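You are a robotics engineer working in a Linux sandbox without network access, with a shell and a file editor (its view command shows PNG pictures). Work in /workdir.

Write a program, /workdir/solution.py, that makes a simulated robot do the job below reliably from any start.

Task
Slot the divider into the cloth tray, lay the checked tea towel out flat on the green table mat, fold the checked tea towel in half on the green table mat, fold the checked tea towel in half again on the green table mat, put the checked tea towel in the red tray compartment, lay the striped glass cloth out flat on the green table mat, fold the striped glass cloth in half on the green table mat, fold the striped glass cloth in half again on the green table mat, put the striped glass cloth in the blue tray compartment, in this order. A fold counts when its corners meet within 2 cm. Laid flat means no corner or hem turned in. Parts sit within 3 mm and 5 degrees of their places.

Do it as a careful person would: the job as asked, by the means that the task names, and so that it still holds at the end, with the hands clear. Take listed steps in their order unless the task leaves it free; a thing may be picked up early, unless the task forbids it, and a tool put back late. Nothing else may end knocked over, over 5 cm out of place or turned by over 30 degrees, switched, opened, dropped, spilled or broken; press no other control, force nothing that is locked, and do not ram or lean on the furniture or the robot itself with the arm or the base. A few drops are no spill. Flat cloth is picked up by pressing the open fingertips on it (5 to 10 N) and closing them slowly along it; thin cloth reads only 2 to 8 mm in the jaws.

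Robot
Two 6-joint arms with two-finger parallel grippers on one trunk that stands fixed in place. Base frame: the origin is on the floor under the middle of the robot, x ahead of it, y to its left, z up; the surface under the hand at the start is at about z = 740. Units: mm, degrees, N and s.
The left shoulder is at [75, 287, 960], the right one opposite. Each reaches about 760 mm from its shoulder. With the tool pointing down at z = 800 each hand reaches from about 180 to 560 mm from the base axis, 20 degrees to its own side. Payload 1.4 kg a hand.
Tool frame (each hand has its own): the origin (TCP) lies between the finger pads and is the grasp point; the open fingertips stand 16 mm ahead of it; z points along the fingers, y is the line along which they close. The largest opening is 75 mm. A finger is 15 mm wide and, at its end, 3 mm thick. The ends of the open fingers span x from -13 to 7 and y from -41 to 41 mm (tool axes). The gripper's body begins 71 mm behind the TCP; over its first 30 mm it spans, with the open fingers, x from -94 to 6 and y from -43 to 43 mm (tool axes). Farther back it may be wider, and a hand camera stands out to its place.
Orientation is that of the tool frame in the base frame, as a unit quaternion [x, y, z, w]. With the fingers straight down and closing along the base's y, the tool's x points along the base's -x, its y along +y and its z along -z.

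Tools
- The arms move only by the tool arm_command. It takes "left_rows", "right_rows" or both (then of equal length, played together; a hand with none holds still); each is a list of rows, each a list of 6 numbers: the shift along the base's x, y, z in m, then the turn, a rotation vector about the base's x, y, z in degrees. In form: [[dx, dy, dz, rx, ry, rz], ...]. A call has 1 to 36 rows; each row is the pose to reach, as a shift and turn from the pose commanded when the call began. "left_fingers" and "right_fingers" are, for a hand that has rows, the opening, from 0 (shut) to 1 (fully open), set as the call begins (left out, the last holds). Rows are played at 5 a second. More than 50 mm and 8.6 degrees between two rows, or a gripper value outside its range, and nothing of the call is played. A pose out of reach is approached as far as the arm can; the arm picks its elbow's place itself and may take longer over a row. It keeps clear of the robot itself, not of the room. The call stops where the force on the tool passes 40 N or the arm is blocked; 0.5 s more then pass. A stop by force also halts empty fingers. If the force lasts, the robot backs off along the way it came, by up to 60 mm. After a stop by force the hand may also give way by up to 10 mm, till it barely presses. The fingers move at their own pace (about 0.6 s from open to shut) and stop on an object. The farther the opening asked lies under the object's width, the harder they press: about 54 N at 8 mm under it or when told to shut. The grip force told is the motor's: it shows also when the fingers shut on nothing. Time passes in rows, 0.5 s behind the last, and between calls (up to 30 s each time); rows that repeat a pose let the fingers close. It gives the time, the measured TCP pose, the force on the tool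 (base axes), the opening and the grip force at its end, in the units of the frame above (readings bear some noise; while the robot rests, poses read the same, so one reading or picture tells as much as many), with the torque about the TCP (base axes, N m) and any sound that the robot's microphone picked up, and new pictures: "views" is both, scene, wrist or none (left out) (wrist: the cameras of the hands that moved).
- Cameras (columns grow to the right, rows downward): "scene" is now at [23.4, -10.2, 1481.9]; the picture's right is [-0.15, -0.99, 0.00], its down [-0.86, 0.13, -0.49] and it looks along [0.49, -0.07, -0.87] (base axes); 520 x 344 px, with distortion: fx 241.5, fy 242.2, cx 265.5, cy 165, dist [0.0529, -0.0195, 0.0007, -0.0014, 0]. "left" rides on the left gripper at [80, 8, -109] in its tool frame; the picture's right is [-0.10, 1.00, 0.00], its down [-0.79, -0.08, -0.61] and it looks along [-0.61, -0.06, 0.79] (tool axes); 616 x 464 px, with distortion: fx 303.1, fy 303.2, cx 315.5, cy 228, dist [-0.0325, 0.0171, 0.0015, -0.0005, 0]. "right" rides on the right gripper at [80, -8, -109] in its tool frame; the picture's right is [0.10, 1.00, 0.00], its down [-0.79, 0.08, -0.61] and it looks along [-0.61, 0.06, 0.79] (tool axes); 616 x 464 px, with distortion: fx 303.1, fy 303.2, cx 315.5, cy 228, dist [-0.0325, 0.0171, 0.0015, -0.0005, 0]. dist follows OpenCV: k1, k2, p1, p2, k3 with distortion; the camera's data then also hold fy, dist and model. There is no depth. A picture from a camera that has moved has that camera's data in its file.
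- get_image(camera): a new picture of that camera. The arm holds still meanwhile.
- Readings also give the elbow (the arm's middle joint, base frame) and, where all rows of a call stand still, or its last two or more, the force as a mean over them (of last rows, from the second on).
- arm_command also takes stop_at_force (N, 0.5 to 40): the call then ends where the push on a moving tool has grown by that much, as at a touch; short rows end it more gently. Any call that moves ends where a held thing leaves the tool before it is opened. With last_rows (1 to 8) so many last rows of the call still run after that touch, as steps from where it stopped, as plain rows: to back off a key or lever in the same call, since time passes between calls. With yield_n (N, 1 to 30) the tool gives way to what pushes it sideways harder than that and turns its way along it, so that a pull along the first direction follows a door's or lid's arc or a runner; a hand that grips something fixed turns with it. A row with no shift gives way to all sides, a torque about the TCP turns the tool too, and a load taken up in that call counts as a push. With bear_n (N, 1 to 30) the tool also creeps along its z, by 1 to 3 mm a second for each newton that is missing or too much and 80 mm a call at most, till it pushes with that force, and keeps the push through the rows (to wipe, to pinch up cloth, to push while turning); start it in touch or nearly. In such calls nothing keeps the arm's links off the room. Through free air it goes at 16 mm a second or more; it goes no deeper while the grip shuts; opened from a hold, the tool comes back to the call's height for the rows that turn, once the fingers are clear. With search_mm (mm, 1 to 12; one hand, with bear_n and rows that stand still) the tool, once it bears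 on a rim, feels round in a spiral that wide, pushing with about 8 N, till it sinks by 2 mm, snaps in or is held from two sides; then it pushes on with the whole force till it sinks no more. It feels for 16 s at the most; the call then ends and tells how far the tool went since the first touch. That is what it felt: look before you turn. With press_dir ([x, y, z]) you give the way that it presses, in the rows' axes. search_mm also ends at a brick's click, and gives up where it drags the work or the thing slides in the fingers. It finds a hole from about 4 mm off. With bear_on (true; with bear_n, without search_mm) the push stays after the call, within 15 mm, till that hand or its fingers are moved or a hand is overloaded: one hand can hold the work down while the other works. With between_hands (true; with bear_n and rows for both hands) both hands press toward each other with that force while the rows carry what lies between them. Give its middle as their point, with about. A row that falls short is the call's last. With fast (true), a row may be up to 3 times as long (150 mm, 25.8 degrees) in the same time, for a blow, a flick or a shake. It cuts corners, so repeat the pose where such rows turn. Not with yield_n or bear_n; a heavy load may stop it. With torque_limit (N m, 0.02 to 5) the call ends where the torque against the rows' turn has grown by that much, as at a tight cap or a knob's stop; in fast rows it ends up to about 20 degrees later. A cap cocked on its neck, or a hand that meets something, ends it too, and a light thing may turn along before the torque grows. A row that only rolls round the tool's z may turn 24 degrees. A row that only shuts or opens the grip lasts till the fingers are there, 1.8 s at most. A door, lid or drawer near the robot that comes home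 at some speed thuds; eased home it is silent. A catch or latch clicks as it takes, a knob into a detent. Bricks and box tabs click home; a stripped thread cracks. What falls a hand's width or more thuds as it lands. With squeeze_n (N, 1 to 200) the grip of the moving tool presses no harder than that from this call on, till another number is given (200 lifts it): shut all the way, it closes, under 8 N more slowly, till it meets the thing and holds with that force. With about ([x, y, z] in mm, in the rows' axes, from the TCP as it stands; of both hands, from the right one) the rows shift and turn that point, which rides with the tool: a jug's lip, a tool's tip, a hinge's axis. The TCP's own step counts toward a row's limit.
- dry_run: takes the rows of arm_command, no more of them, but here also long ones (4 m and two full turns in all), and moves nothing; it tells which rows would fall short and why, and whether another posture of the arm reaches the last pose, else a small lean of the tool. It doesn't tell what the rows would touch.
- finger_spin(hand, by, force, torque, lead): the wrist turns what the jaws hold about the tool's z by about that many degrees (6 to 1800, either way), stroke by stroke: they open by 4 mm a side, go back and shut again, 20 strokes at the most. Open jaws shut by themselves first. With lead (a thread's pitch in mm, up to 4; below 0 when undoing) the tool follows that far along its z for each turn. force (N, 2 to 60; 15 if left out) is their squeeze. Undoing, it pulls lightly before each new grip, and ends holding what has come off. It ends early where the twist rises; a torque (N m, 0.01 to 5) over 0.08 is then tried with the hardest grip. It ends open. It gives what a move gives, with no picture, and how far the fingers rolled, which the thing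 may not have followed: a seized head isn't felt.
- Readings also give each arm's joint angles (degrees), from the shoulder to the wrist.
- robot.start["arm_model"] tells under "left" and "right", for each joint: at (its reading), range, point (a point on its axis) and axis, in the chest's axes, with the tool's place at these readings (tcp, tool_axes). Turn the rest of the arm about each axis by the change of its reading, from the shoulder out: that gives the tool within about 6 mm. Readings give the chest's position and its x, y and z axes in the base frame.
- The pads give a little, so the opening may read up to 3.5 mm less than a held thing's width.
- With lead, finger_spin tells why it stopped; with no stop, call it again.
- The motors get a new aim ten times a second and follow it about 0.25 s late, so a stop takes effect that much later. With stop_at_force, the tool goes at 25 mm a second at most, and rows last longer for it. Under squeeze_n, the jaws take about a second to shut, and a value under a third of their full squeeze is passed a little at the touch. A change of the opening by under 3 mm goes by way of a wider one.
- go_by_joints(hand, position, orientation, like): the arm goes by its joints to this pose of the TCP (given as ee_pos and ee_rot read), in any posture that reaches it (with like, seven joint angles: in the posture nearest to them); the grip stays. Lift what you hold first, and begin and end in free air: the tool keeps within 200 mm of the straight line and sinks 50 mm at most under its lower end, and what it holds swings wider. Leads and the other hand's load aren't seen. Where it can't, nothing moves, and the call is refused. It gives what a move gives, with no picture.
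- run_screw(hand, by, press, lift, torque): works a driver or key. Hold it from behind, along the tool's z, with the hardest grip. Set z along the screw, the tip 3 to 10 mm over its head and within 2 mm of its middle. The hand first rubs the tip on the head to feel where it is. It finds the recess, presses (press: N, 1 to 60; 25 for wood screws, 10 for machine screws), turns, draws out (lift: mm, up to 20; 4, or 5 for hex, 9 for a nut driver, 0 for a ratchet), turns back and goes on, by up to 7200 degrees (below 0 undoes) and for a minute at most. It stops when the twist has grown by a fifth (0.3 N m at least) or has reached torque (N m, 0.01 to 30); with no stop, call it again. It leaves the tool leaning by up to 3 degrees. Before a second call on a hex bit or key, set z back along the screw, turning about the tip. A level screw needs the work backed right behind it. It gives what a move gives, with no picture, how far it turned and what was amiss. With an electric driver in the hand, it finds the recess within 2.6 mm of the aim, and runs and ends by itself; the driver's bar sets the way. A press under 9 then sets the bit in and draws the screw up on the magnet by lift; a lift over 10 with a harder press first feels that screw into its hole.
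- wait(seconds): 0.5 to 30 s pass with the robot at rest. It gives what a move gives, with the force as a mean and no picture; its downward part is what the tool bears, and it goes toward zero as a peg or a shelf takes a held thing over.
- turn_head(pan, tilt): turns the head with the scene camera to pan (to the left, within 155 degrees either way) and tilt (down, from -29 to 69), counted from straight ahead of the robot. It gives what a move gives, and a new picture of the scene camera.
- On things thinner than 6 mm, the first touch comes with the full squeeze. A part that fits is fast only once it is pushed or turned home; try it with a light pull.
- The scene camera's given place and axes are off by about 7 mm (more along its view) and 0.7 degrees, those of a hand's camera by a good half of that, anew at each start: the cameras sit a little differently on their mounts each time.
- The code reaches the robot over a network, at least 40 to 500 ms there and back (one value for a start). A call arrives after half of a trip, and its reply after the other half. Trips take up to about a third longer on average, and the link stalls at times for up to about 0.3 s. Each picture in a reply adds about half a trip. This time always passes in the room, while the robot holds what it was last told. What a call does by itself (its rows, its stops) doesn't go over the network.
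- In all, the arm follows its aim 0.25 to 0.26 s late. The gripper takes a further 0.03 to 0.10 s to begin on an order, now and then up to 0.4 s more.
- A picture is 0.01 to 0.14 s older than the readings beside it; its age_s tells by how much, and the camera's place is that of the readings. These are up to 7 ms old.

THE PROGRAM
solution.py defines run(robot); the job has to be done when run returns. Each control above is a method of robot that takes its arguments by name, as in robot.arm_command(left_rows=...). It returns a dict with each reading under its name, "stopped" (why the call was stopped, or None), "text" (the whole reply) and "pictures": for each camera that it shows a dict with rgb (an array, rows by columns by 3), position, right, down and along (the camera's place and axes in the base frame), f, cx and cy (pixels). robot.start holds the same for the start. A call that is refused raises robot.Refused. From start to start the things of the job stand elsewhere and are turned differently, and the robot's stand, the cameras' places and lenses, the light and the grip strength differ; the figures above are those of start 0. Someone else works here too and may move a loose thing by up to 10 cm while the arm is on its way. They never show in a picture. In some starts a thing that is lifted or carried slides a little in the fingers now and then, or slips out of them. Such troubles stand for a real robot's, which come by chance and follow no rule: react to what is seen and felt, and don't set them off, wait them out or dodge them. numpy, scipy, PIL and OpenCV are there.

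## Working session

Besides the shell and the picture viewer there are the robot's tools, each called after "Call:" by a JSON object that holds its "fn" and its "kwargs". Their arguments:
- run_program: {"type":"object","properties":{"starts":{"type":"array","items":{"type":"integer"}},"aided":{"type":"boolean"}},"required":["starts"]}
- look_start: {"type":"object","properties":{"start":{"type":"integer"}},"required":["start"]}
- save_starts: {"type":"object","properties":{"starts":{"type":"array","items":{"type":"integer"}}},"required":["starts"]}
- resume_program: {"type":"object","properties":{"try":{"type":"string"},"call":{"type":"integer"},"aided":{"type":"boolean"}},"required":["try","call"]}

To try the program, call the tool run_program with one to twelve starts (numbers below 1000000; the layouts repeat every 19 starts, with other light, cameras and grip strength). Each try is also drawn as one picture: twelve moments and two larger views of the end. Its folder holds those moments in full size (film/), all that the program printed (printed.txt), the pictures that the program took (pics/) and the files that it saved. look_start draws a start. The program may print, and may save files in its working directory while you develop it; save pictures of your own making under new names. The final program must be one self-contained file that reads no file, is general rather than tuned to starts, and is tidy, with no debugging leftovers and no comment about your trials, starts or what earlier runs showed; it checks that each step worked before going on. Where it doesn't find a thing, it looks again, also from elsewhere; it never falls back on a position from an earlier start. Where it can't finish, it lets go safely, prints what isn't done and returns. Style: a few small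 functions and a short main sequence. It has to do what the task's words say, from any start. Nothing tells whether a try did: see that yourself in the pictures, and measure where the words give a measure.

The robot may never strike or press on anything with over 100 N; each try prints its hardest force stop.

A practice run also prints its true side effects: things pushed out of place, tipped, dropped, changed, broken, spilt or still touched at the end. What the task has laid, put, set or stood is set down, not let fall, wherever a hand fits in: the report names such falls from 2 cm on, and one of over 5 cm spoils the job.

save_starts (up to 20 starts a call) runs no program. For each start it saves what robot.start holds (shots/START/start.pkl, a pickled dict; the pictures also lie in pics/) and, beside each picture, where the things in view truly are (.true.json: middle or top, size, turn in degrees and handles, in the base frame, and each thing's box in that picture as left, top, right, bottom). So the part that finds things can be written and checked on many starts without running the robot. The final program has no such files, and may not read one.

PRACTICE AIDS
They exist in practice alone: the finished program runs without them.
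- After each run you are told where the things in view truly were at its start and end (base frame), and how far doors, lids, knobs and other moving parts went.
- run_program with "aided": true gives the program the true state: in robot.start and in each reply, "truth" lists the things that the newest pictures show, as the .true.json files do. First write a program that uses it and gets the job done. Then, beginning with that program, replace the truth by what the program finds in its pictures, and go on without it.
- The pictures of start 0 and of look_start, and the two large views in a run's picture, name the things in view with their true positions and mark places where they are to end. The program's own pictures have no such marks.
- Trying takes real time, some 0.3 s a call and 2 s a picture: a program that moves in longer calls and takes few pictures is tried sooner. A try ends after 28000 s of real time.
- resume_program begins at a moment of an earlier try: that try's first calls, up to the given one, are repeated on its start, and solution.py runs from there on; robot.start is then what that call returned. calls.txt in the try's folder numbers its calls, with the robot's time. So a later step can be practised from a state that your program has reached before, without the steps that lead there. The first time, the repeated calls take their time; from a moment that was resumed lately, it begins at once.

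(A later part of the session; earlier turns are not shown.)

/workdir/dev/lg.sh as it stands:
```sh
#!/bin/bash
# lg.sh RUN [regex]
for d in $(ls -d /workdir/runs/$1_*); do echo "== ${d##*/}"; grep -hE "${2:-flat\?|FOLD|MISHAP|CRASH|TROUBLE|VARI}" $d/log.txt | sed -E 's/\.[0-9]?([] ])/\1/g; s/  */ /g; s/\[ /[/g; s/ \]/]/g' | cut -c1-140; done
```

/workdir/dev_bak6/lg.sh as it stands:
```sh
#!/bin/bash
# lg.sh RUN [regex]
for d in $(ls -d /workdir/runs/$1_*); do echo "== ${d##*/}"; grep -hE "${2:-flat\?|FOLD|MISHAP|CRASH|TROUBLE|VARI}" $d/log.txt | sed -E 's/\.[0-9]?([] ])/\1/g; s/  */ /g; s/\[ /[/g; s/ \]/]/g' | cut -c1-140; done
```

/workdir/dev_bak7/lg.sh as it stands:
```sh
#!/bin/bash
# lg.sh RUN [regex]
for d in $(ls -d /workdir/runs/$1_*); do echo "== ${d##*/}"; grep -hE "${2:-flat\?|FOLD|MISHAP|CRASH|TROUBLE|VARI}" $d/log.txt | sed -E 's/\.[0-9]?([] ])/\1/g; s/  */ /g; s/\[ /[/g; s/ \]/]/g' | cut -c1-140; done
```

Call:
{"fn": "run_program", "kwargs": {"starts": [190,191,193,195,197,199,201,203,204,206,207,208]}}

```text
start 190: the program ran to its end; ended at 768 s after 340 calls; force stops 0; side effects: none; picture: runs/084_start190/film.png
truly, at the start (base frame, mm): cloth tray middle [504.0, -420.0, 760.0], turned -90.0 degrees; tray divider middle [436.0, -261.0, 766.0], turned 0.0 degrees; checked tea towel middle [607.0, 301.0, 754.0]; green table mat top [575.0, -30.0, 741.0], turned -90.0 degrees; red tray compartment top [602.0, -421.0, 746.0], turned -90.0 degrees; striped glass cloth middle [397.0, 305.0, 750.0]; blue tray compartment top [406.0, -420.0, 746.0], turned -90.0 degrees; lemon curd jar middle [385.0, -660.0, 766.0], turned -90.0 degrees; plum jam jar middle [375.0, -755.0, 766.0], turned -90.0 degrees; shortbread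 box middle [505.0, -660.0, 756.0], turned 3.0 degrees; fudge box middle [490.0, -750.0, 755.0], turned -4.0 degrees
truly, at the end (base frame, mm): cloth tray middle [505.0, -420.0, 760.0], turned -90.0 degrees; tray divider middle [504.0, -420.0, 772.0], turned -90.0 degrees; checked tea towel middle [490.0, -41.0, 743.0]; green table mat top [575.0, -30.0, 741.0], turned -90.0 degrees; red tray compartment top [603.0, -420.0, 746.0], turned -90.0 degrees; striped glass cloth middle [400.0, 303.0, 750.0]; blue tray compartment top [407.0, -420.0, 746.0], turned -90.0 degrees; lemon curd jar middle [385.0, -660.0, 766.0], turned -90.0 degrees; plum jam jar middle [375.0, -755.0, 766.0], turned -90.0 degrees; shortbread box middle [505.0, -660.0, 756.0], turned 3.0 degrees; fudge box middle [490.0, -750.0, 755.0], turned -4.0 degrees
truly, parts that move: brown carton left wall turns from 90 (shut) to 0 (open) degrees: 2 at the start, 2 to 2 on the way, 2 at the end; brown carton left top flap turns from 90 (shut) to 0 (open) degrees: 0 at the start, 0 to 0 on the way, 0 at the end; brown carton left bottom flap turns from 90 (shut) to 0 (open) degrees: 0 at the start, 0 to 0 on the way, 0 at the end; brown carton front top flap turns from 90 (shut) to 0 (open) degrees: 0 at the start, 0 to 0 on the way, 0 at the end
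smooth: stopped in row 5 (left hand): the arm was blocked (arm near the other arm); the commanded pose is now the measured one
smooth: out of reach
smooth: a spot on the cloth is out of reach
smooth: a spot on the cloth is out of reach
smooth: a spot on the cloth is out of reach
smooth: a spot on the cloth is out of reach
hang: a spot on the cloth is out of reach
smooth: a spot on the cloth is out of reach
smooth: a spot on the cloth is out of reach
smooth: a spot on the cloth is out of reach
smooth: a spot on the cloth is out of reach
Not done: the checked tea towel, the striped glass cloth (it would not lie flat).

start 191: the program ran to its end; ended at 902 s after 448 calls; force stops 0; side effects: none; picture: runs/084_start191/film.png
truly, at the start (base frame, mm): cloth tray middle [502.0, -422.0, 760.0], turned -91.0 degrees; tray divider middle [465.0, -266.0, 766.0], turned -3.0 degrees; checked tea towel middle [607.0, 301.0, 754.0]; green table mat top [575.0, -30.0, 741.0], turned -90.0 degrees; red tray compartment top [600.0, -423.0, 746.0], turned -91.0 degrees; striped glass cloth middle [398.0, 305.0, 750.0]; blue tray compartment top [404.0, -420.0, 746.0], turned -91.0 degrees; lemon curd jar middle [385.0, -660.0, 766.0], turned -90.0 degrees; plum jam jar middle [375.0, -755.0, 766.0], turned -90.0 degrees; shortbread box middle [505.0, -660.0, 756.0], turned 3.0 degrees; fudge box middle [490.0, -750.0, 755.0], turned -4.0 degrees; brown carton left bottom flap middle [400.0, -905.0, 748.0], turned to 0.0 degrees (shut 90.0, open 0.0)
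truly, at the end (base frame, mm): cloth tray middle [502.0, -422.0, 760.0], turned -91.0 degrees; tray divider middle [502.0, -421.0, 772.0], turned -91.0 degrees; checked tea towel middle [603.0, -415.0, 751.0]; green table mat top [575.0, -30.0, 741.0], turned -90.0 degrees; red tray compartment top [600.0, -423.0, 746.0], turned -91.0 degrees; striped glass cloth middle [395.0, -423.0, 752.0]; blue tray compartment top [404.0, -420.0, 746.0], turned -91.0 degrees; lemon curd jar middle [385.0, -660.0, 766.0], turned -90.0 degrees; plum jam jar middle [375.0, -755.0, 766.0], turned -90.0 degrees; shortbread box middle [505.0, -660.0, 756.0], turned 3.0 degrees; fudge box middle [490.0, -750.0, 755.0], turned -4.0 degrees
truly, parts that move: brown carton left bottom flap turns from 90 (shut) to 0 (open) degrees: 0 at the start, 0 to 0 on the way, 0 at the end; brown carton left top flap turns from 90 (shut) to 0 (open) degrees: 0 at the start, 0 to 0 on the way, 0 at the end; brown carton left wall turns from 90 (shut) to 0 (open) degrees: 2 at the start, 2 to 2 on the way, 2 at the end
smooth: out of reach
smooth: out of reach

start 193: the program ran to its end; ended at 742 s after 309 calls; force stops 0; side effects: none; picture: runs/084_start193/film.png
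truly, at the start (base frame, mm): cloth tray middle [505.0, -430.0, 760.0], turned -90.0 degrees; tray divider middle [501.0, -266.0, 766.0], turned -2.0 degrees; checked tea towel middle [607.0, 301.0, 754.0]; green table mat top [575.0, -30.0, 741.0], turned -90.0 degrees; red tray compartment top [603.0, -430.0, 746.0], turned -90.0 degrees; striped glass cloth middle [398.0, 305.0, 750.0]; blue tray compartment top [407.0, -430.0, 746.0], turned -90.0 degrees; lemon curd jar middle [385.0, -660.0, 766.0], turned -90.0 degrees; plum jam jar middle [375.0, -755.0, 766.0], turned -90.0 degrees; shortbread box middle [505.0, -660.0, 756.0], turned 3.0 degrees; fudge box middle [490.0, -750.0, 755.0], turned -4.0 degrees
truly, at the end (base frame, mm): cloth tray middle [505.0, -430.0, 760.0], turned -90.0 degrees; tray divider middle [505.0, -429.0, 772.0], turned -90.0 degrees; checked tea towel middle [488.0, -36.0, 743.0]; green table mat top [575.0, -30.0, 741.0], turned -90.0 degrees; red tray compartment top [603.0, -430.0, 746.0], turned -90.0 degrees; striped glass cloth middle [398.0, 303.0, 750.0]; blue tray compartment top [407.0, -430.0, 746.0], turned -90.0 degrees; lemon curd jar middle [385.0, -660.0, 766.0], turned -90.0 degrees; plum jam jar middle [375.0, -755.0, 766.0], turned -90.0 degrees; shortbread box middle [505.0, -660.0, 756.0], turned 3.0 degrees; fudge box middle [490.0, -750.0, 755.0], turned -4.0 degrees
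truly, parts that move: brown carton left wall turns from 90 (shut) to 0 (open) degrees: 2 at the start, 2 to 2 on the way, 2 at the end; brown carton left top flap turns from 90 (shut) to 0 (open) degrees: 0 at the start, 0 to 0 on the way, 0 at the end; brown carton left bottom flap turns from 90 (shut) to 0 (open) degrees: 0 at the start, 0 to 0 on the way, 0 at the end; brown carton front top flap turns from 90 (shut) to 0 (open) degrees: 0 at the start, 0 to 0 on the way, 0 at the end
smooth: a spot on the cloth is out of reach
smooth: a spot on the cloth is out of reach
smooth: a spot on the cloth is out of reach
smooth: a spot on the cloth is out of reach
hang: a spot on the cloth is out of reach
smooth: a spot on the cloth is out of reach
smooth: a spot on the cloth is out of reach
smooth: a spot on the cloth is out of reach
smooth: a spot on the cloth is out of reach
Not done: the checked tea towel, the striped glass cloth (it would not lie flat).

start 195: the program ran to its end; ended at 731 s after 401 calls; force stops 0; side effects: none; picture: runs/084_start195/film.png
truly, at the start (base frame, mm): cloth tray middle [537.0, -426.0, 760.0], turned -89.0 degrees; tray divider middle [466.0, -266.0, 766.0], turned -1.0 degrees; checked tea towel middle [607.0, 301.0, 754.0]; green table mat top [575.0, -30.0, 741.0], turned -90.0 degrees; red tray compartment top [635.0, -424.0, 746.0], turned -89.0 degrees; striped glass cloth middle [398.0, 305.0, 750.0]; blue tray compartment top [439.0, -429.0, 746.0], turned -89.0 degrees
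truly, at the end (base frame, mm): cloth tray middle [537.0, -426.0, 760.0], turned -89.0 degrees; tray divider middle [537.0, -426.0, 772.0], turned -89.0 degrees; checked tea towel middle [640.0, -420.0, 751.0]; green table mat top [575.0, -30.0, 741.0], turned -90.0 degrees; red tray compartment top [635.0, -424.0, 746.0], turned -89.0 degrees; striped glass cloth middle [434.0, -432.0, 752.0]; blue tray compartment top [439.0, -428.0, 746.0], turned -89.0 degrees; lemon curd jar middle [385.0, -660.0, 766.0], turned -90.0 degrees; plum jam jar middle [375.0, -755.0, 766.0], turned -90.0 degrees; shortbread box middle [505.0, -660.0, 756.0], turned 3.0 degrees; fudge box middle [490.0, -750.0, 755.0], turned -4.0 degrees
truly, parts that move: brown carton left top flap turns from 90 (shut) to 0 (open) degrees: 0 at the start, 0 to 0 on the way, 0 at the end; brown carton left wall turns from 90 (shut) to 0 (open) degrees: 2 at the start, 2 to 2 on the way, 2 at the end; brown carton front top flap turns from 90 (shut) to 0 (open) degrees: 0 at the start, 0 to 0 on the way, 0 at the end

start 197: the program ran to its end; ended at 683 s after 382 calls; force stops 0; side effects: none; picture: runs/084_start197/film.png
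truly, at the start (base frame, mm): cloth tray middle [523.0, -425.0, 760.0], turned -89.0 degrees; tray divider middle [465.0, -271.0, 766.0], turned 2.0 degrees; checked tea towel middle [607.0, 301.0, 754.0]; green table mat top [575.0, -30.0, 741.0], turned -90.0 degrees; red tray compartment top [621.0, -424.0, 746.0], turned -89.0 degrees; striped glass cloth middle [398.0, 305.0, 750.0]; blue tray compartment top [425.0, -426.0, 746.0], turned -89.0 degrees; lemon curd jar middle [385.0, -660.0, 766.0], turned -90.0 degrees; plum jam jar middle [375.0, -755.0, 766.0], turned -90.0 degrees; shortbread box middle [505.0, -660.0, 756.0], turned 3.0 degrees; fudge box middle [490.0, -750.0, 755.0], turned -4.0 degrees
truly, at the end (base frame, mm): cloth tray middle [523.0, -425.0, 760.0], turned -89.0 degrees; tray divider middle [522.0, -424.0, 772.0], turned -90.0 degrees; checked tea towel middle [624.0, -423.0, 751.0]; green table mat top [575.0, -30.0, 741.0], turned -90.0 degrees; red tray compartment top [621.0, -424.0, 746.0], turned -89.0 degrees; striped glass cloth middle [430.0, -431.0, 752.0]; blue tray compartment top [425.0, -426.0, 746.0], turned -89.0 degrees; lemon curd jar middle [385.0, -660.0, 766.0], turned -90.0 degrees; plum jam jar middle [375.0, -755.0, 766.0], turned -90.0 degrees; shortbread box middle [505.0, -660.0, 756.0], turned 3.0 degrees; fudge box middle [490.0, -750.0, 755.0], turned -4.0 degrees
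truly, parts that move: brown carton left top flap turns from 90 (shut) to 0 (open) degrees: 0 at the start, 0 to 0 on the way, 0 at the end; brown carton left wall turns from 90 (shut) to 0 (open) degrees: 2 at the start, 2 to 2 on the way, 2 at the end

start 199: the program ran to its end; ended at 657 s after 396 calls; force stops 0; side effects: none; picture: runs/084_start199/film.png
truly, at the start (base frame, mm): cloth tray middle [559.0, -422.0, 760.0], turned -90.0 degrees; tray divider middle [475.0, -267.0, 766.0], turned 0.0 degrees; checked tea towel middle [607.0, 301.0, 754.0]; green table mat top [575.0, -30.0, 741.0], turned -90.0 degrees; red tray compartment top [657.0, -421.0, 746.0], turned -90.0 degrees; striped glass cloth middle [398.0, 305.0, 750.0]; blue tray compartment top [461.0, -422.0, 746.0], turned -90.0 degrees; lemon curd jar middle [385.0, -660.0, 766.0], turned -90.0 degrees; plum jam jar middle [375.0, -755.0, 766.0], turned -90.0 degrees; shortbread box middle [505.0, -660.0, 756.0], turned 3.0 degrees; fudge box middle [490.0, -750.0, 755.0], turned -4.0 degrees
truly, at the end (base frame, mm): cloth tray middle [559.0, -422.0, 760.0], turned -90.0 degrees; tray divider middle [559.0, -421.0, 772.0], turned -90.0 degrees; checked tea towel middle [666.0, -417.0, 751.0]; green table mat top [575.0, -30.0, 741.0], turned -90.0 degrees; red tray compartment top [657.0, -421.0, 746.0], turned -90.0 degrees; striped glass cloth middle [463.0, -421.0, 752.0]; blue tray compartment top [461.0, -422.0, 746.0], turned -90.0 degrees; lemon curd jar middle [385.0, -660.0, 766.0], turned -90.0 degrees; plum jam jar middle [375.0, -755.0, 766.0], turned -90.0 degrees; shortbread box middle [505.0, -660.0, 756.0], turned 3.0 degrees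; fudge box middle [490.0, -750.0, 755.0], turned -4.0 degrees
truly, parts that move: brown carton left top flap turns from 90 (shut) to 0 (open) degrees: 0 at the start, 0 to 0 on the way, 0 at the end; brown carton left wall turns from 90 (shut) to 0 (open) degrees: 2 at the start, 2 to 2 on the way, 2 at the end; brown carton left bottom flap turns from 90 (shut) to 0 (open) degrees: 0 at the start, 0 to 0 on the way, 0 at the end

start 201: the program ran to its end; ended at 609 s after 366 calls; force stops 0; side effects: none; picture: runs/084_start201/film.png
truly, at the start (base frame, mm): cloth tray middle [507.0, -418.0, 760.0], turned -91.0 degrees; tray divider middle [485.0, -262.0, 766.0], turned 2.0 degrees; checked tea towel middle [607.0, 301.0, 754.0]; green table mat top [575.0, -30.0, 741.0], turned -90.0 degrees; red tray compartment top [605.0, -419.0, 746.0], turned -91.0 degrees; striped glass cloth middle [398.0, 305.0, 750.0]; blue tray compartment top [409.0, -417.0, 746.0], turned -91.0 degrees; lemon curd jar middle [385.0, -660.0, 766.0], turned -90.0 degrees; plum jam jar middle [375.0, -755.0, 766.0], turned -90.0 degrees; shortbread box middle [505.0, -660.0, 756.0], turned 3.0 degrees; fudge box middle [490.0, -750.0, 755.0], turned -4.0 degrees
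truly, at the end (base frame, mm): cloth tray middle [507.0, -418.0, 760.0], turned -91.0 degrees; tray divider middle [507.0, -418.0, 772.0], turned -90.0 degrees; checked tea towel middle [603.0, -421.0, 751.0]; green table mat top [575.0, -30.0, 741.0], turned -90.0 degrees; red tray compartment top [605.0, -419.0, 746.0], turned -91.0 degrees; striped glass cloth middle [406.0, -418.0, 752.0]; blue tray compartment top [409.0, -417.0, 746.0], turned -91.0 degrees; lemon curd jar middle [385.0, -660.0, 766.0], turned -90.0 degrees; plum jam jar middle [375.0, -755.0, 766.0], turned -90.0 degrees; shortbread box middle [505.0, -660.0, 756.0], turned 3.0 degrees; fudge box middle [490.0, -750.0, 755.0], turned -4.0 degrees
truly, parts that move: brown carton left top flap turns from 90 (shut) to 0 (open) degrees: 0 at the start, 0 to 0 on the way, 0 at the end; brown carton left wall turns from 90 (shut) to 0 (open) degrees: 2 at the start, 2 to 2 on the way, 2 at the end

start 203: the program ran to its end; ended at 654 s after 373 calls; force stops 0; side effects: none; picture: runs/084_start203/film.png
truly, at the start (base frame, mm): cloth tray middle [534.0, -419.0, 760.0], turned -91.0 degrees; tray divider middle [475.0, -267.0, 766.0], turned 0.0 degrees; checked tea towel middle [607.0, 301.0, 754.0]; green table mat top [575.0, -30.0, 741.0], turned -90.0 degrees; red tray compartment top [632.0, -420.0, 746.0], turned -91.0 degrees; striped glass cloth middle [398.0, 305.0, 750.0]; blue tray compartment top [436.0, -418.0, 746.0], turned -91.0 degrees; lemon curd jar middle [385.0, -660.0, 766.0], turned -90.0 degrees; plum jam jar middle [375.0, -755.0, 766.0], turned -90.0 degrees; shortbread box middle [505.0, -660.0, 756.0], turned 3.0 degrees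; fudge box middle [490.0, -750.0, 755.0], turned -4.0 degrees
truly, at the end (base frame, mm): cloth tray middle [534.0, -419.0, 760.0], turned -91.0 degrees; tray divider middle [534.0, -419.0, 772.0], turned -91.0 degrees; checked tea towel middle [643.0, -419.0, 752.0]; green table mat top [575.0, -30.0, 741.0], turned -90.0 degrees; red tray compartment top [632.0, -420.0, 746.0], turned -91.0 degrees; striped glass cloth middle [432.0, -419.0, 751.0]; blue tray compartment top [436.0, -418.0, 746.0], turned -91.0 degrees; lemon curd jar middle [385.0, -660.0, 766.0], turned -90.0 degrees; plum jam jar middle [375.0, -755.0, 766.0], turned -90.0 degrees; shortbread box middle [505.0, -660.0, 756.0], turned 3.0 degrees; fudge box middle [490.0, -750.0, 755.0], turned -4.0 degrees
truly, parts that move: brown carton left top flap turns from 90 (shut) to 0 (open) degrees: 0 at the start, 0 to 0 on the way, 0 at the end; brown carton left wall turns from 90 (shut) to 0 (open) degrees: 2 at the start, 2 to 2 on the way, 2 at the end

start 204: the program ran to its end; ended at 779 s after 442 calls; force stops 0; side effects: none; picture: runs/084_start204/film.png
truly, at the start (base frame, mm): cloth tray middle [529.0, -422.0, 760.0], turned -92.0 degrees; tray divider middle [475.0, -267.0, 766.0], turned 0.0 degrees; checked tea towel middle [607.0, 301.0, 754.0]; green table mat top [575.0, -30.0, 741.0], turned -90.0 degrees; red tray compartment top [627.0, -425.0, 746.0], turned -92.0 degrees; striped glass cloth middle [398.0, 305.0, 750.0]; blue tray compartment top [431.0, -419.0, 746.0], turned -92.0 degrees; lemon curd jar middle [385.0, -660.0, 766.0], turned -90.0 degrees; plum jam jar middle [375.0, -755.0, 766.0], turned -90.0 degrees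; shortbread box middle [505.0, -660.0, 756.0], turned 3.0 degrees; fudge box middle [490.0, -750.0, 755.0], turned -4.0 degrees
truly, at the end (base frame, mm): cloth tray middle [529.0, -422.0, 760.0], turned -92.0 degrees; tray divider middle [529.0, -421.0, 772.0], turned -92.0 degrees; checked tea towel middle [631.0, -424.0, 751.0]; green table mat top [575.0, -30.0, 741.0], turned -90.0 degrees; red tray compartment top [627.0, -425.0, 746.0], turned -92.0 degrees; striped glass cloth middle [430.0, -415.0, 751.0]; blue tray compartment top [431.0, -419.0, 746.0], turned -92.0 degrees; lemon curd jar middle [385.0, -660.0, 766.0], turned -90.0 degrees; plum jam jar middle [375.0, -755.0, 766.0], turned -90.0 degrees; shortbread box middle [505.0, -660.0, 756.0], turned 3.0 degrees; fudge box middle [490.0, -750.0, 755.0], turned -4.0 degrees
truly, parts that move: brown carton left top flap turns from 90 (shut) to 0 (open) degrees: 0 at the start, 0 to 0 on the way, 0 at the end; brown carton left wall turns from 90 (shut) to 0 (open) degrees: 2 at the start, 2 to 2 on the way, 2 at the end
smooth: stopped in row 18 (left hand): the arm was blocked (arm near the other arm); the commanded pose is now the measured one
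smooth: stopped in row 18 (left hand): the arm was blocked (arm near the other arm); the commanded pose is now the measured one
smooth: stopped in row 19 (left hand): the arm was blocked (arm near the other arm); the commanded pose is now the measured one

start 206: the program ran to its end; ended at 1029 s after 524 calls; force stops 0; side effects: none; picture: runs/084_start206/film.png
truly, at the start (base frame, mm): cloth tray middle [505.0, -430.0, 760.0], turned -90.0 degrees; tray divider middle [450.0, -275.0, 766.0], turned 1.0 degrees; checked tea towel middle [607.0, 301.0, 754.0]; green table mat top [575.0, -30.0, 741.0], turned -90.0 degrees; red tray compartment top [603.0, -430.0, 746.0], turned -90.0 degrees; striped glass cloth middle [398.0, 305.0, 750.0]; blue tray compartment top [407.0, -430.0, 746.0], turned -90.0 degrees; lemon curd jar middle [385.0, -660.0, 766.0], turned -90.0 degrees; plum jam jar middle [375.0, -755.0, 766.0], turned -90.0 degrees; shortbread box middle [505.0, -660.0, 756.0], turned 3.0 degrees; fudge box middle [490.0, -750.0, 755.0], turned -4.0 degrees; brown carton left bottom flap middle [400.0, -905.0, 748.0], turned to 0.0 degrees (shut 90.0, open 0.0)
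truly, at the end (base frame, mm): cloth tray middle [505.0, -430.0, 760.0], turned -90.0 degrees; tray divider middle [505.0, -429.0, 772.0], turned -90.0 degrees; checked tea towel middle [603.0, -433.0, 752.0]; green table mat top [575.0, -30.0, 741.0], turned -90.0 degrees; red tray compartment top [603.0, -430.0, 746.0], turned -90.0 degrees; striped glass cloth middle [466.0, -37.0, 743.0]; blue tray compartment top [407.0, -430.0, 746.0], turned -90.0 degrees; lemon curd jar middle [385.0, -660.0, 766.0], turned -90.0 degrees; plum jam jar middle [375.0, -755.0, 766.0], turned -90.0 degrees; shortbread box middle [505.0, -660.0, 756.0], turned 3.0 degrees; fudge box middle [490.0, -750.0, 755.0], turned -4.0 degrees
truly, parts that move: brown carton left bottom flap turns from 90 (shut) to 0 (open) degrees: 0 at the start, 0 to 0 on the way, 0 at the end; brown carton left top flap turns from 90 (shut) to 0 (open) degrees: 0 at the start, 0 to 0 on the way, 0 at the end; brown carton left wall turns from 90 (shut) to 0 (open) degrees: 2 at the start, 2 to 2 on the way, 2 at the end; brown carton front top flap turns from 90 (shut) to 0 (open) degrees: 0 at the start, 0 to 0 on the way, 0 at the end
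smooth: out of reach
smooth: stopped in row 18 (left hand): the arm was blocked (arm near the other arm); the commanded pose is now the measured one
hang: the fingers catch too little cloth
smooth: stopped in row 4 (left hand): the arm was blocked (arm near the other arm); the commanded pose is now the measured one
Not done: the striped glass cloth (it would not lie flat).

start 207: the program ran to its end; ended at 751 s after 435 calls; force stops 0; side effects: none; picture: runs/084_start207/film.png
truly, at the start (base frame, mm): cloth tray middle [505.0, -430.0, 760.0], turned -90.0 degrees; tray divider middle [423.0, -267.0, 766.0], turned -1.0 degrees; checked tea towel middle [607.0, 301.0, 754.0]; green table mat top [575.0, -30.0, 741.0], turned -90.0 degrees; red tray compartment top [603.0, -430.0, 746.0], turned -90.0 degrees; striped glass cloth middle [398.0, 305.0, 750.0]; blue tray compartment top [407.0, -430.0, 746.0], turned -90.0 degrees; lemon curd jar middle [385.0, -660.0, 766.0], turned -90.0 degrees; plum jam jar middle [375.0, -755.0, 766.0], turned -90.0 degrees; shortbread box middle [505.0, -660.0, 756.0], turned 3.0 degrees; fudge box middle [490.0, -750.0, 755.0], turned -4.0 degrees
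truly, at the end (base frame, mm): cloth tray middle [505.0, -430.0, 760.0], turned -90.0 degrees; tray divider middle [505.0, -429.0, 772.0], turned -90.0 degrees; checked tea towel middle [607.0, -427.0, 751.0]; green table mat top [575.0, -30.0, 741.0], turned -90.0 degrees; red tray compartment top [603.0, -430.0, 746.0], turned -90.0 degrees; striped glass cloth middle [407.0, -441.0, 752.0]; blue tray compartment top [407.0, -430.0, 746.0], turned -90.0 degrees; lemon curd jar middle [385.0, -660.0, 766.0], turned -90.0 degrees; plum jam jar middle [375.0, -755.0, 766.0], turned -90.0 degrees; shortbread box middle [505.0, -660.0, 756.0], turned 3.0 degrees; fudge box middle [490.0, -750.0, 755.0], turned -4.0 degrees
truly, parts that move: brown carton left top flap turns from 90 (shut) to 0 (open) degrees: 0 at the start, 0 to 0 on the way, 0 at the end; brown carton left wall turns from 90 (shut) to 0 (open) degrees: 2 at the start, 2 to 2 on the way, 2 at the end

start 208: the program ran to its end; ended at 737 s after 329 calls; force stops 3, the hardest at 40 N; side effects: none; picture: runs/084_start208/film.png
truly, at the start (base frame, mm): cloth tray middle [505.0, -430.0, 760.0], turned -90.0 degrees; tray divider middle [538.0, -266.0, 766.0], turned -1.0 degrees; checked tea towel middle [607.0, 301.0, 754.0]; green table mat top [575.0, -30.0, 741.0], turned -90.0 degrees; red tray compartment top [603.0, -430.0, 746.0], turned -90.0 degrees; striped glass cloth middle [398.0, 305.0, 750.0]; blue tray compartment top [407.0, -430.0, 746.0], turned -90.0 degrees; lemon curd jar middle [385.0, -660.0, 766.0], turned -90.0 degrees; plum jam jar middle [375.0, -755.0, 766.0], turned -90.0 degrees; shortbread box middle [505.0, -660.0, 756.0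], turned 3.0 degrees; fudge box middle [490.0, -750.0, 755.0], turned -4.0 degrees
truly, at the end (base frame, mm): cloth tray middle [505.0, -430.0, 760.0], turned -90.0 degrees; tray divider middle [505.0, -429.0, 772.0], turned -90.0 degrees; checked tea towel middle [498.0, -23.0, 743.0]; green table mat top [575.0, -30.0, 741.0], turned -90.0 degrees; red tray compartment top [603.0, -430.0, 746.0], turned -90.0 degrees; striped glass cloth middle [398.0, 302.0, 750.0]; blue tray compartment top [407.0, -430.0, 746.0], turned -90.0 degrees; lemon curd jar middle [385.0, -660.0, 766.0], turned -90.0 degrees; plum jam jar middle [375.0, -755.0, 766.0], turned -90.0 degrees; shortbread box middle [505.0, -660.0, 756.0], turned 3.0 degrees; fudge box middle [490.0, -750.0, 755.0], turned -4.0 degrees
truly, parts that move: brown carton left wall turns from 90 (shut) to 0 (open) degrees: 2 at the start, 2 to 2 on the way, 2 at the end; brown carton left top flap turns from 90 (shut) to 0 (open) degrees: 0 at the start, 0 to 0 on the way, 0 at the end; brown carton left bottom flap turns from 90 (shut) to 0 (open) degrees: 0 at the start, 0 to 0 on the way, 0 at the end; brown carton front top flap turns from 90 (shut) to 0 (open) degrees: 0 at the start, 0 to 0 on the way, 0 at the end
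smooth: a spot on the cloth is out of reach
smooth: a spot on the cloth is out of reach
smooth: a spot on the cloth is out of reach
smooth: a spot on the cloth is out of reach
hang: a spot on the cloth is out of reach
smooth: a spot on the cloth is out of reach
smooth: a spot on the cloth is out of reach
smooth: a spot on the cloth is out of reach
smooth: a spot on the cloth is out of reach
smooth: stopped in row 9 (left hand): the force on the tool passed its limit at 40 N (the readings are from after the stop); the commanded pose is now the measured one
smooth: stopped in row 10 (left hand): the force on the tool passed its limit at 40 N (the readings are from after the stop); the commanded pose is now the measured one
Not done: the checked tea towel, the striped glass cloth (it would not lie flat).
```

```bash
cd /workdir; dev/lg.sh 084 'MISHAP|CRASH|TROUBLE|FOLD (half|quarter)|OVER [1-9]|SCOOP|EDGE [0-9]+\.[0-9]$' | grep -v TEDGE | sed -E 's/\[[0-9]+ [0-9]+s\] //; s/FOLD //; s/area //' | awk '/^==/{printf "\n%s ",$2; next} {printf "%s | ",$0}' | sed -E 's/(half|quarter) ([0-9.]+) \[[^]]*\] out (\[[^]]*\])[^|]*/\1 \2 \3 /g'; python3 dev/sheet.py 084 hcl:0:1 hcr:0:1 corner:0:1 hcl:1:1 hcr:1:1 corner:1:1
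```

```text
084_start190 MISHAP smooth stopped in row 5 (left hand): the arm was blocked (arm near the other arm); the commanded pose is now the measured  | MISHAP smooth out of reach | MISHAP smooth a spot on the cloth is out of reach | MISHAP smooth a spot on the cloth is out of reach | MISHAP smooth a spot on the cloth is out of reach | MISHAP smooth a spot on the cloth is out of reach | MISHAP hang a spot on the cloth is out of reach | MISHAP smooth a spot on the cloth is out of reach | MISHAP smooth a spot on the cloth is out of reach | MISHAP smooth a spot on the cloth is out of reach | MISHAP smooth a spot on the cloth is out of reach | TROUBLE it would not lie flat | 
084_start191 SCOOP [1.8, 1] | half 1.04 [6 8] | SCOOP [2.5, 2] | quarter 1.11 [7 9] | EDGE 2.8 | MISHAP smooth out of reach | MISHAP smooth out of reach | SCOOP [1.4, 2] | half 1.07 [6 9] | SCOOP [2.8, 2] | quarter 1.14 [13 9] | EDGE 3.2 | 
084_start193 MISHAP smooth a spot on the cloth is out of reach | MISHAP smooth a spot on the cloth is out of reach | MISHAP smooth a spot on the cloth is out of reach | MISHAP smooth a spot on the cloth is out of reach | MISHAP hang a spot on the cloth is out of reach | MISHAP smooth a spot on the cloth is out of reach | MISHAP smooth a spot on the cloth is out of reach | MISHAP smooth a spot on the cloth is out of reach | MISHAP smooth a spot on the cloth is out of reach | TROUBLE it would not lie flat | 
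084_start195 SCOOP [1.5, 2] | half 1.04 [5 6] | SCOOP [2.7, 2] | quarter 1.08 [5 6] | EDGE 2.9 | SCOOP [1.7, 2] | half 1.06 [7 7] | SCOOP [2.5, 2] | quarter 1.11 [10 7] | EDGE 3.3 | 
084_start197 SCOOP [2.0, 1] | half 1.06 [7 8] | SCOOP [2.6, 2] | quarter 1.10 [7 9] | EDGE 2.7 | SCOOP [1.4, 1] | half 1.08 [8 7] | SCOOP [2.6, 2] | quarter 1.12 [11 10] | EDGE 2.8 | 
084_start199 SCOOP [2.0, 2] | half 1.04 [6 7] | SCOOP [2.3, 2] | quarter 1.07 [5 7] | EDGE 2.9 | SCOOP [1.9, 2] | half 1.04 [3 7] | SCOOP [2.7, 2] | quarter 1.08 [11 7] | EDGE 2.8 | 
084_start201 SCOOP [1.8, 2] | half 1.07 [9 10] | SCOOP [2.3, 2] | quarter 1.16 [13 12] | EDGE 2.8 | SCOOP [1.9, 1] | half 1.05 [6 8] | SCOOP [2.9, 2] | quarter 1.10 [9 7] | EDGE 3.0 | 
084_start203 SCOOP [1.8, 2] | half 1.04 [4 5] | SCOOP [2.6, 2] | quarter 1.11 [7 7] | EDGE 3.2 | SCOOP [1.9, 1] | half 1.03 [3 8] | SCOOP [2.5, 2] | quarter 1.09 [9 4] | EDGE 3.2 | 
084_start204 MISHAP smooth stopped in row 18 (left hand): the arm was blocked (arm near the other arm); the commanded pose is now the measured | MISHAP smooth stopped in row 18 (left hand): the arm was blocked (arm near the other arm); the commanded pose is now the measured | SCOOP [2.0, 1] | half 1.09 [9 11] | SCOOP [2.5, 2] | quarter 1.12 [9 9] | EDGE 2.9 | MISHAP smooth stopped in row 19 (left hand): the arm was blocked (arm near the other arm); the commanded pose is now the measured | SCOOP [1.5, 1] | half 1.06 [5 7] | SCOOP [2.9, 2] | quarter 1.13 [8 8] | EDGE 2.7 | 
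084_start206 MISHAP smooth out of reach | MISHAP smooth stopped in row 18 (left hand): the arm was blocked (arm near the other arm); the commanded pose is now the measured | SCOOP [2.1, 2] | half 1.04 [6 9] | SCOOP [2.5, 2] | quarter 1.11 [7 8] | EDGE 2.9 | MISHAP hang the fingers catch too little cloth | MISHAP smooth stopped in row 4 (left hand): the arm was blocked (arm near the other arm); the commanded pose is now the measured  | TROUBLE it would not lie flat | 
084_start207 SCOOP [2.1, 1] | half 1.01 [5 5] | SCOOP [2.7, 2] | quarter 1.09 [6 10] | EDGE 3.2 | SCOOP [1.7, 2] | half 1.09 [10 6] | SCOOP [2.1, 2] | quarter 1.07 [9 10] | EDGE 3.5 | 
084_start208 MISHAP smooth a spot on the cloth is out of reach | MISHAP smooth a spot on the cloth is out of reach | MISHAP smooth a spot on the cloth is out of reach | MISHAP smooth a spot on the cloth is out of reach | MISHAP hang a spot on the cloth is out of reach | MISHAP smooth a spot on the cloth is out of reach | MISHAP smooth a spot on the cloth is out of reach | MISHAP smooth a spot on the cloth is out of reach | MISHAP smooth a spot on the cloth is out of reach | MISHAP smooth stopped in row 9 (left hand): the force on the tool passed its limit at 40 N (the readings are from after the stop) | MISHAP smooth stopped in row 10 (left hand): the force on the tool passed its limit at 40 N (the readings are from after the stop | TROUBLE it would not lie flat | 
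```

View /workdir/v.png

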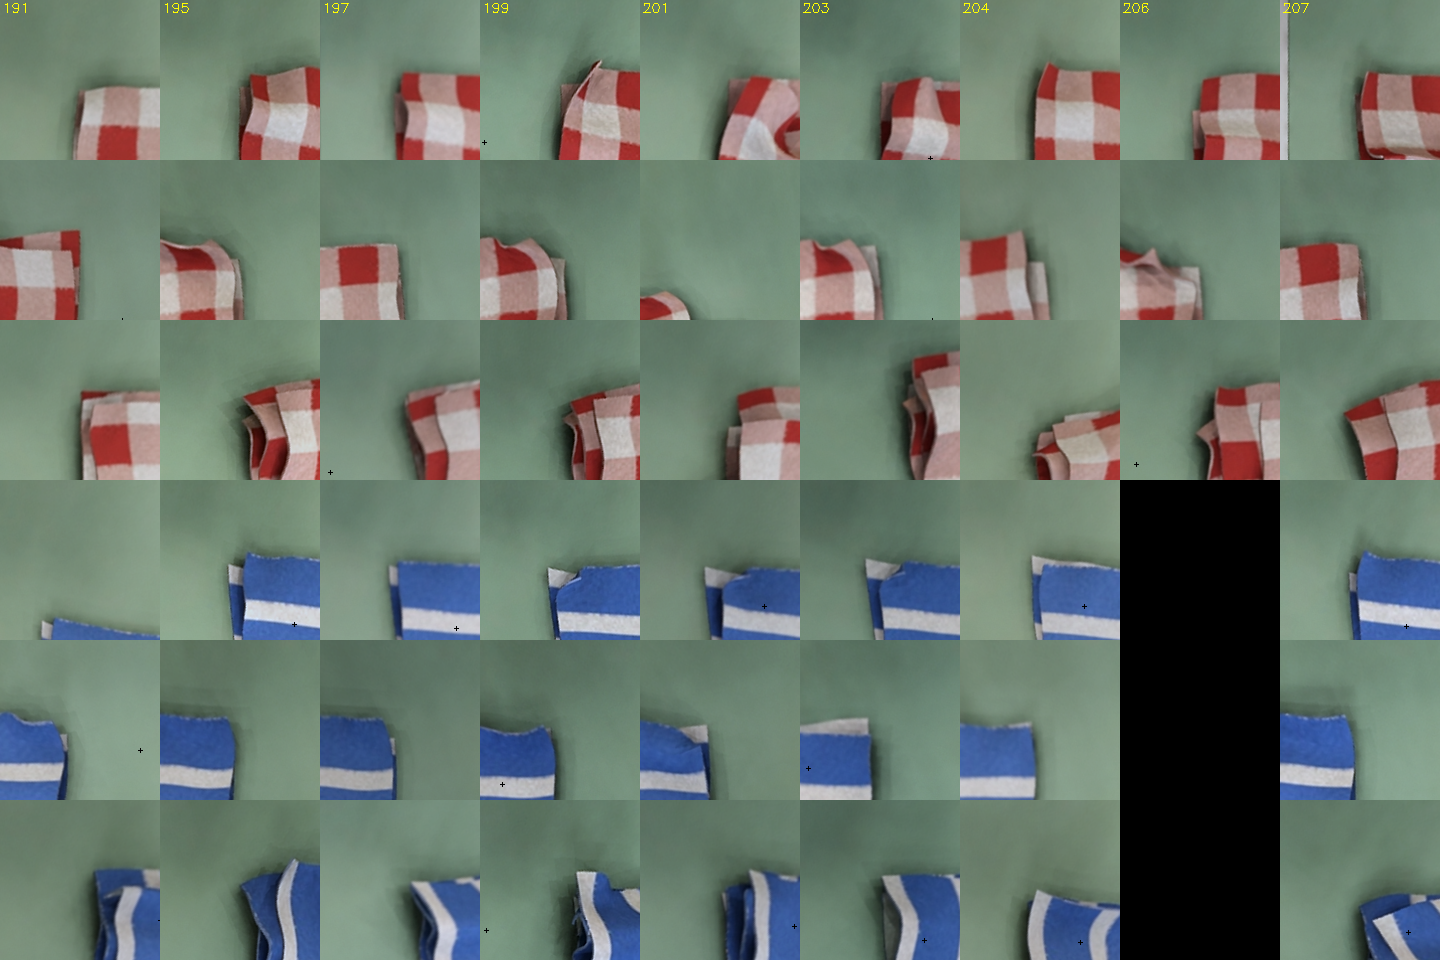

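```bash
cd /workdir && python3 dev/sheet.py 084 half:0:0.75 quarter:0:0.8 put:0:0.8 half:1:0.75 quarter:1:0.8 put:1:0.8
```

```text
(no output)
```

View /workdir/v.png

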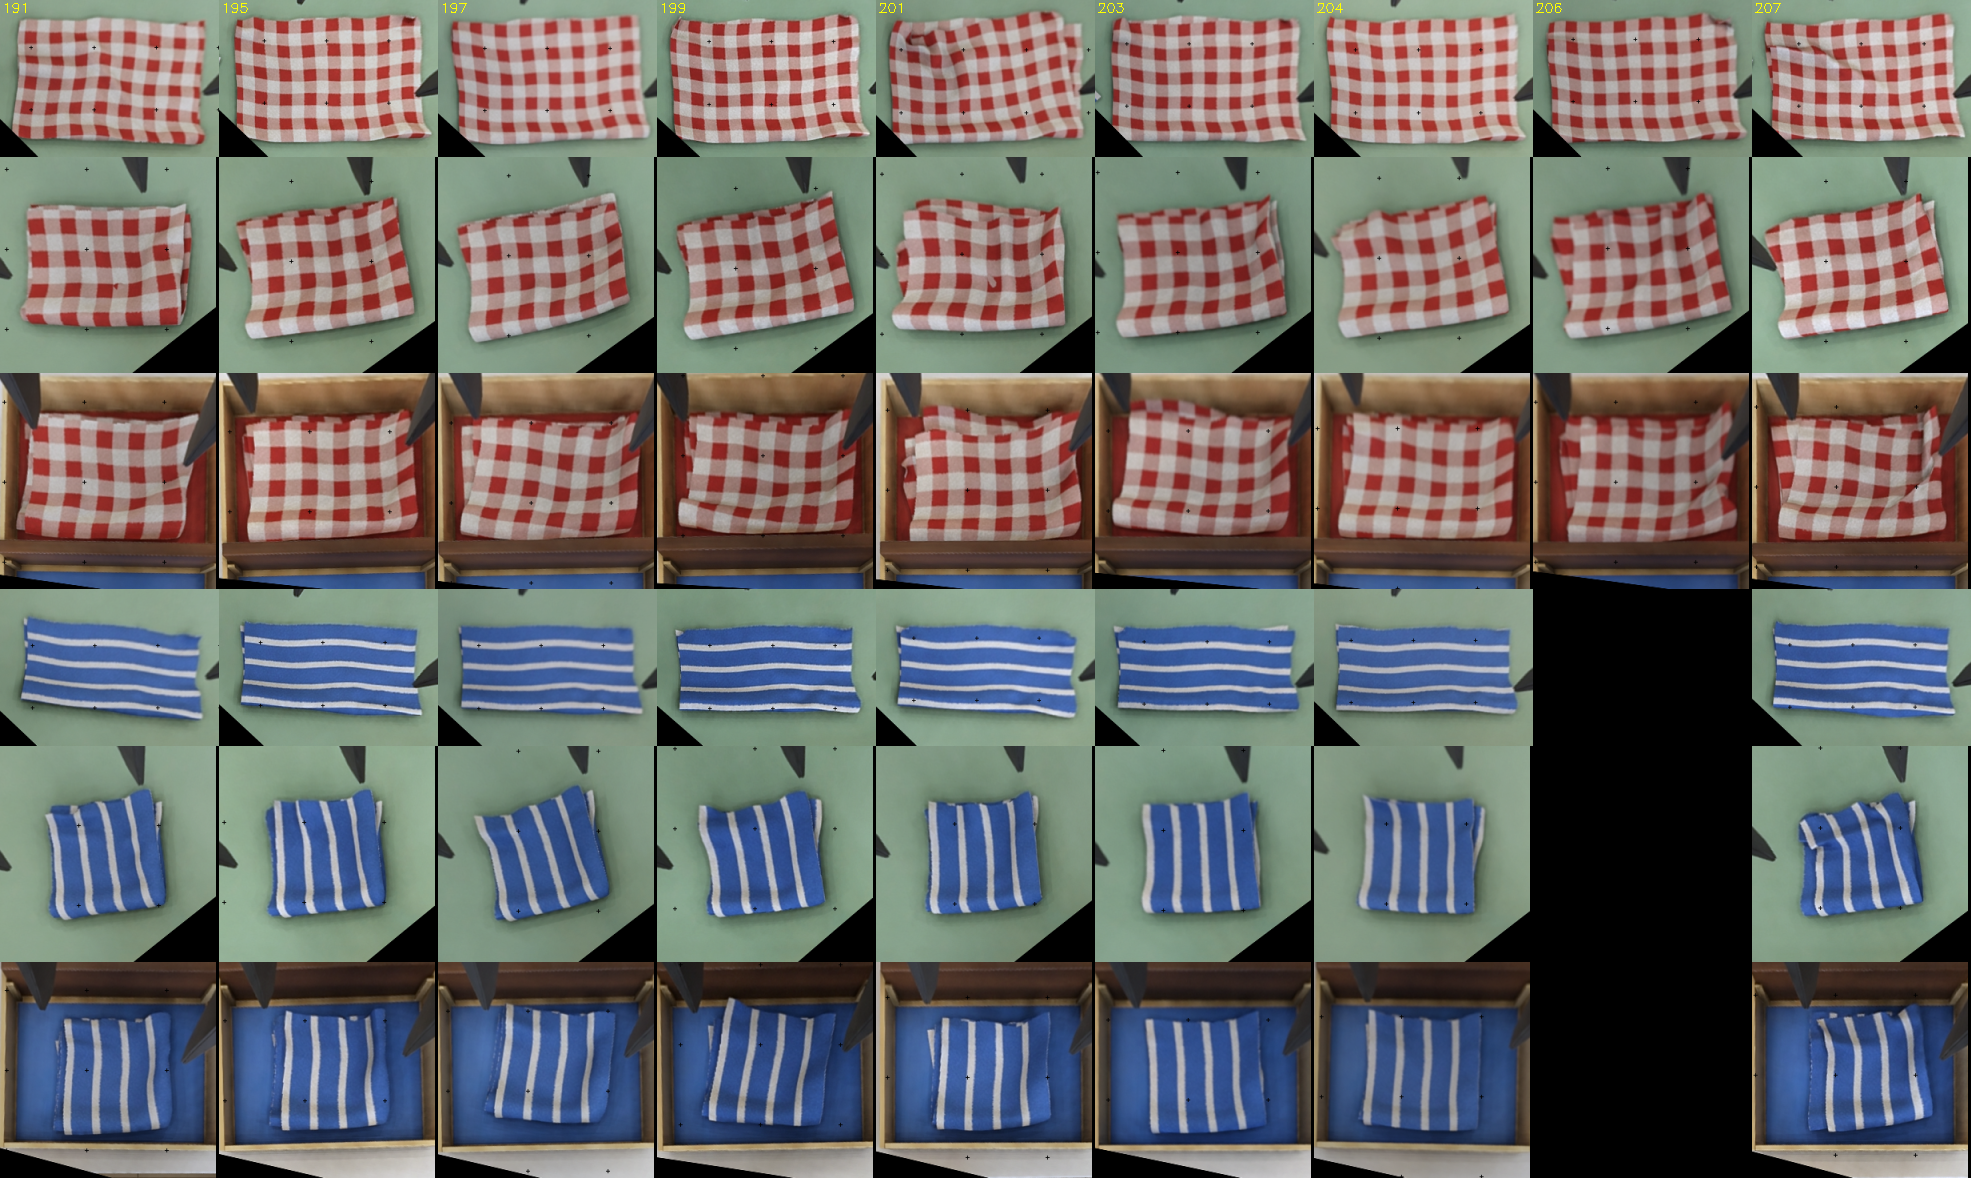

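```bash
cd /workdir && python3 dev/sheet.py 084 landed:0:0.9 landed:1:0.9 landed:3:0.9; for s in 195 199 201 207; do echo == $s; grep -E "JUTS|JUT |CORNER|LAND|FOLD h?turned" runs/084_start$s/log.txt | sed -E 's/\[[0-9]+ [0-9]+s\] //; s/\.[0-9]+([] ]|$)/\1/g; s/  */ /g; s/\[ /[/g; s/ \]/]/g' | tr '\n' '|' | sed 's/LAND/\nLAND/g' | cut -c1-420; echo; done
```

```text
== 195
FOLD turned area 0 [16 16 4 16] out [11 5] [272 405 306 408] [521 -24] -2|JUTS [-50 -40] -1 [319 -15]|JUTS [13 18] -0 [258 -2]|JUTS [21 24] -0 [251 -0]|JUT 21 [273 127] [554. 132]|JUT 24 [275 -128] [555. -140]|CORNER [-25 14.] [2 -0 1]|CORNER [-24 -7] [1 0 -0]|
LAND [0 -0 1] 1 [0 1 1] 2|FOLD hturned area 1 [8. 8. 8 8] out [11. 4] [192 302 200. 305.] [463 -24] -2|JUTS [-38 -34] -1 [311. -14]|JUTS [22 21] 0 [252 -27]|JUT 22 [274 48] [557 56]|JUT 21 [275 -105] [568 -136]|CORNER [-14 -2] [1 -2 4]|CORNER [-3 12] [-0 0 0]|
LAND [2 -0 2] 2 [1. 0 1] 2|JUTS [-45 -45] 1 [320 -33]|JUTS [18 25.] -0 [252 -1]|JUT 18 [273 117] [530 147]|JUT 25 [275 -115] [533 -137]|CORNER [-1. -17] [1 -1. 1]|CORNER [-19 -8] [0 1 0]|
LAND [1 0 0] 1 [-0 1. 1] 2|FOLD hturned area 1 [7 7 5 5] out [10 6] [141 283 134. 286] [452 -20] -4|JUTS [-35 -35] -1 [309 -13]|JUTS [28 24] 1 [248 -28]|JUTS [29. 24] 1 [247 -29.]|JUTS [29 26] 1 [246 -26]|JUTS [29 26] 1 [246 -26]|JUT 29 [274 20] [531 32]|JUT 26 [275 -71] [541. -108]|CORNER [-19 -1] [0 -6 5]|CORNER [-8 18] [-2 7 5.]|
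LAND [0 -2 4.] 2 [-1 1 1] 2|

== 199
FOLD turned area 0 [17 17 5 15] out [8 5] [273 408 307 397] [519 -13] -1|JUTS [-42 -31] -1 [314 -4]|JUTS [14 17] 0 [261 10]|JUTS [24 23] 0 [253 11]|JUT 24 [275 138] [555. 150.]|JUT 23 [280 -117] [551 -123]|CORNER [-29. 12] [1 -0 0]|CORNER [-19 -14] [1 1 1]|
LAND [1. -4 2] 2 [1. 4 2] 2|FOLD hturned area 1 [7 7 9 9] out [10 5] [197 294 195 307.] [471 -9] -1|JUTS [-41 -38] -0 [318. -3]|JUTS [23 21] 1 [255 -14]|JUT 21 [276 61] [552 81]|JUT 19 [279 -92] [573 -114]|CORNER [-7 -4] [1 -3 2]|CORNER [2 11] [-0 5 2]|
LAND [3 -1 2] 2 [-0 1 -0] 2|JUTS [-49 -49] 1 [327 -12]|JUTS [20 25] 0 [254 12.]|JUT 20 [275 129] [535. 162]|JUT 25 [280. -103] [540 -122]|CORNER [-10 -6] [1 -1. 0]|CORNER [-12 -0.] [-0 0 -0]|
LAND [1 -0 1] 1 [1 1 2] 2|FOLD hturned area 1 [8 8 5 5] out [9 7] [142. 281 136 270] [458 -3] -1|JUTS [-36 -37] 0 [315. -2]|JUTS [24 20] 2 [256 -17]|JUT 24 [277 29.] [530 54]|JUT 20 [279 -59] [538 -86]|CORNER [-12 1] [1 -9 6]|CORNER [0 7] [-2 7 5]|
LAND [2 -7 7] 2 [-4 9 6.] 2|

== 201
FOLD turned area 0 [15 13 3 15] out [11 6] [274 402 307 394.] [524 -32] -2|JUTS [-54 -42] -1 [320. -20]|JUTS [19 21.] 0 [251 -8]|JUT 19 [269 119] [548 125.]|JUT 20 [273 -139.] [553 -149.]|CORNER [-4 -14] [0 -0 1]|CORNER None [0 0 -0]|
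LAND [0 0 2] 1 [1 1 1] 2|FOLD hturned area 1 [15 15 3 1] out [11 7] [189 299 200 304] [469 -20] 0|JUTS [-45 -42] -0 [316. -22]|JUTS [21 20] 1 [251. -30]|JUT 21 [270 44] [554 66]|JUT 20 [273 -107] [561 -123]|CORNER [-4 -7.] [-0 -0 0]|CORNER [-12 -0.] [1. 0 1]|
LAND [1 -1 4] 2 [0 1 -0] 2|JUTS [-45 -49] 2 [319 -34]|JUTS [22 25] 0 [247 -7]|JUT 22 [269 111] [522 142]|JUT 25 [273 -121] [532 -141]|CORNER [-1 -15] [1 -1 1]|CORNER [-23 -9] [0 1. 0]|
LAND [1. 0 2] 1 [-0 0 1] 1|FOLD hturned area 1 [9 9 6 4] out [10 7] [142 278 131 278] [450 -33] -11|JUTS [-43 -29.] -9 [308. -9]|JUTS [20 20] 1 [251 -32]|JUT 21 [271 13] [524 34]|JUT 20 [272 -75] [539 -107]|CORNER [-7 -4] [0 -5 4]|CORNER [-9 -2] [-3 8. 3]|
LAND [1 -6 5] 2 [-3 9 3] 2|

== 207
FOLD turned area 1 [9 9 3 7] out [9 7.] [301 398 307. 401] [514 -26] -1|JUTS [-38 -32] -0 [309 -16]|JUTS [21 19] 0 [253 -4]|JUT 19 [273 121] [548 145]|JUT 19 [275. -132] [561 -155]|CORNER [-25 9] [0 -4 3]|CORNER [-22. 11] [1 2 0]|
LAND [0 -4 2] 2 [0 2 2] 1|FOLD hturned area 1 [4 4 13 13] out [8. 4] [205 290 192. 296] [460 -28] -2|JUTS [-35 -35.] -0 [309 -18]|JUTS [20. 17] 0 [255 -27]|JUT 20 [273 44.] [551 63]|JUT 17 [274 -100.] [561 -141]|CORNER [-13 -2] [-0 -5 4]|CORNER [5 11] [-1 6 4]|
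LAND [3 -4 5] 2 [-2 4 4.] 2|JUTS [-46. -49] 1 [322. -27.]|JUTS [18 23] -0 [253 -2]|JUT 18 [273 110] [529 143]|JUT 23 [274 -118] [533 -143]|CORNER [-1. -16] [0 -2 1]|CORNER [-21 -5] [-0 3 2]|
LAND [1 -0 2] 1 [1 2 2.] 2|FOLD hturned area 1 [5 5 6 6] out [12 9] [142 270 138. 276] [454. -25] -3|JUTS [-35 -39] 0 [311 -19]|JUTS [27 22] 1 [249 -28]|JUTS [33 28] 1 [243 -28]|JUTS [33 28] 1 [243 -27]|JUTS [34 29] 1 [242 -26]|JUT 32 [274 19] [524. 31]|JUT 27 [274 -72] [530 -110]|CORNER [-8. -9] [2 -5 4]|CORNER [4 10] [-1 5 3]|
LAND [2 -2 4] 2 [-1 1 2] 2|
```

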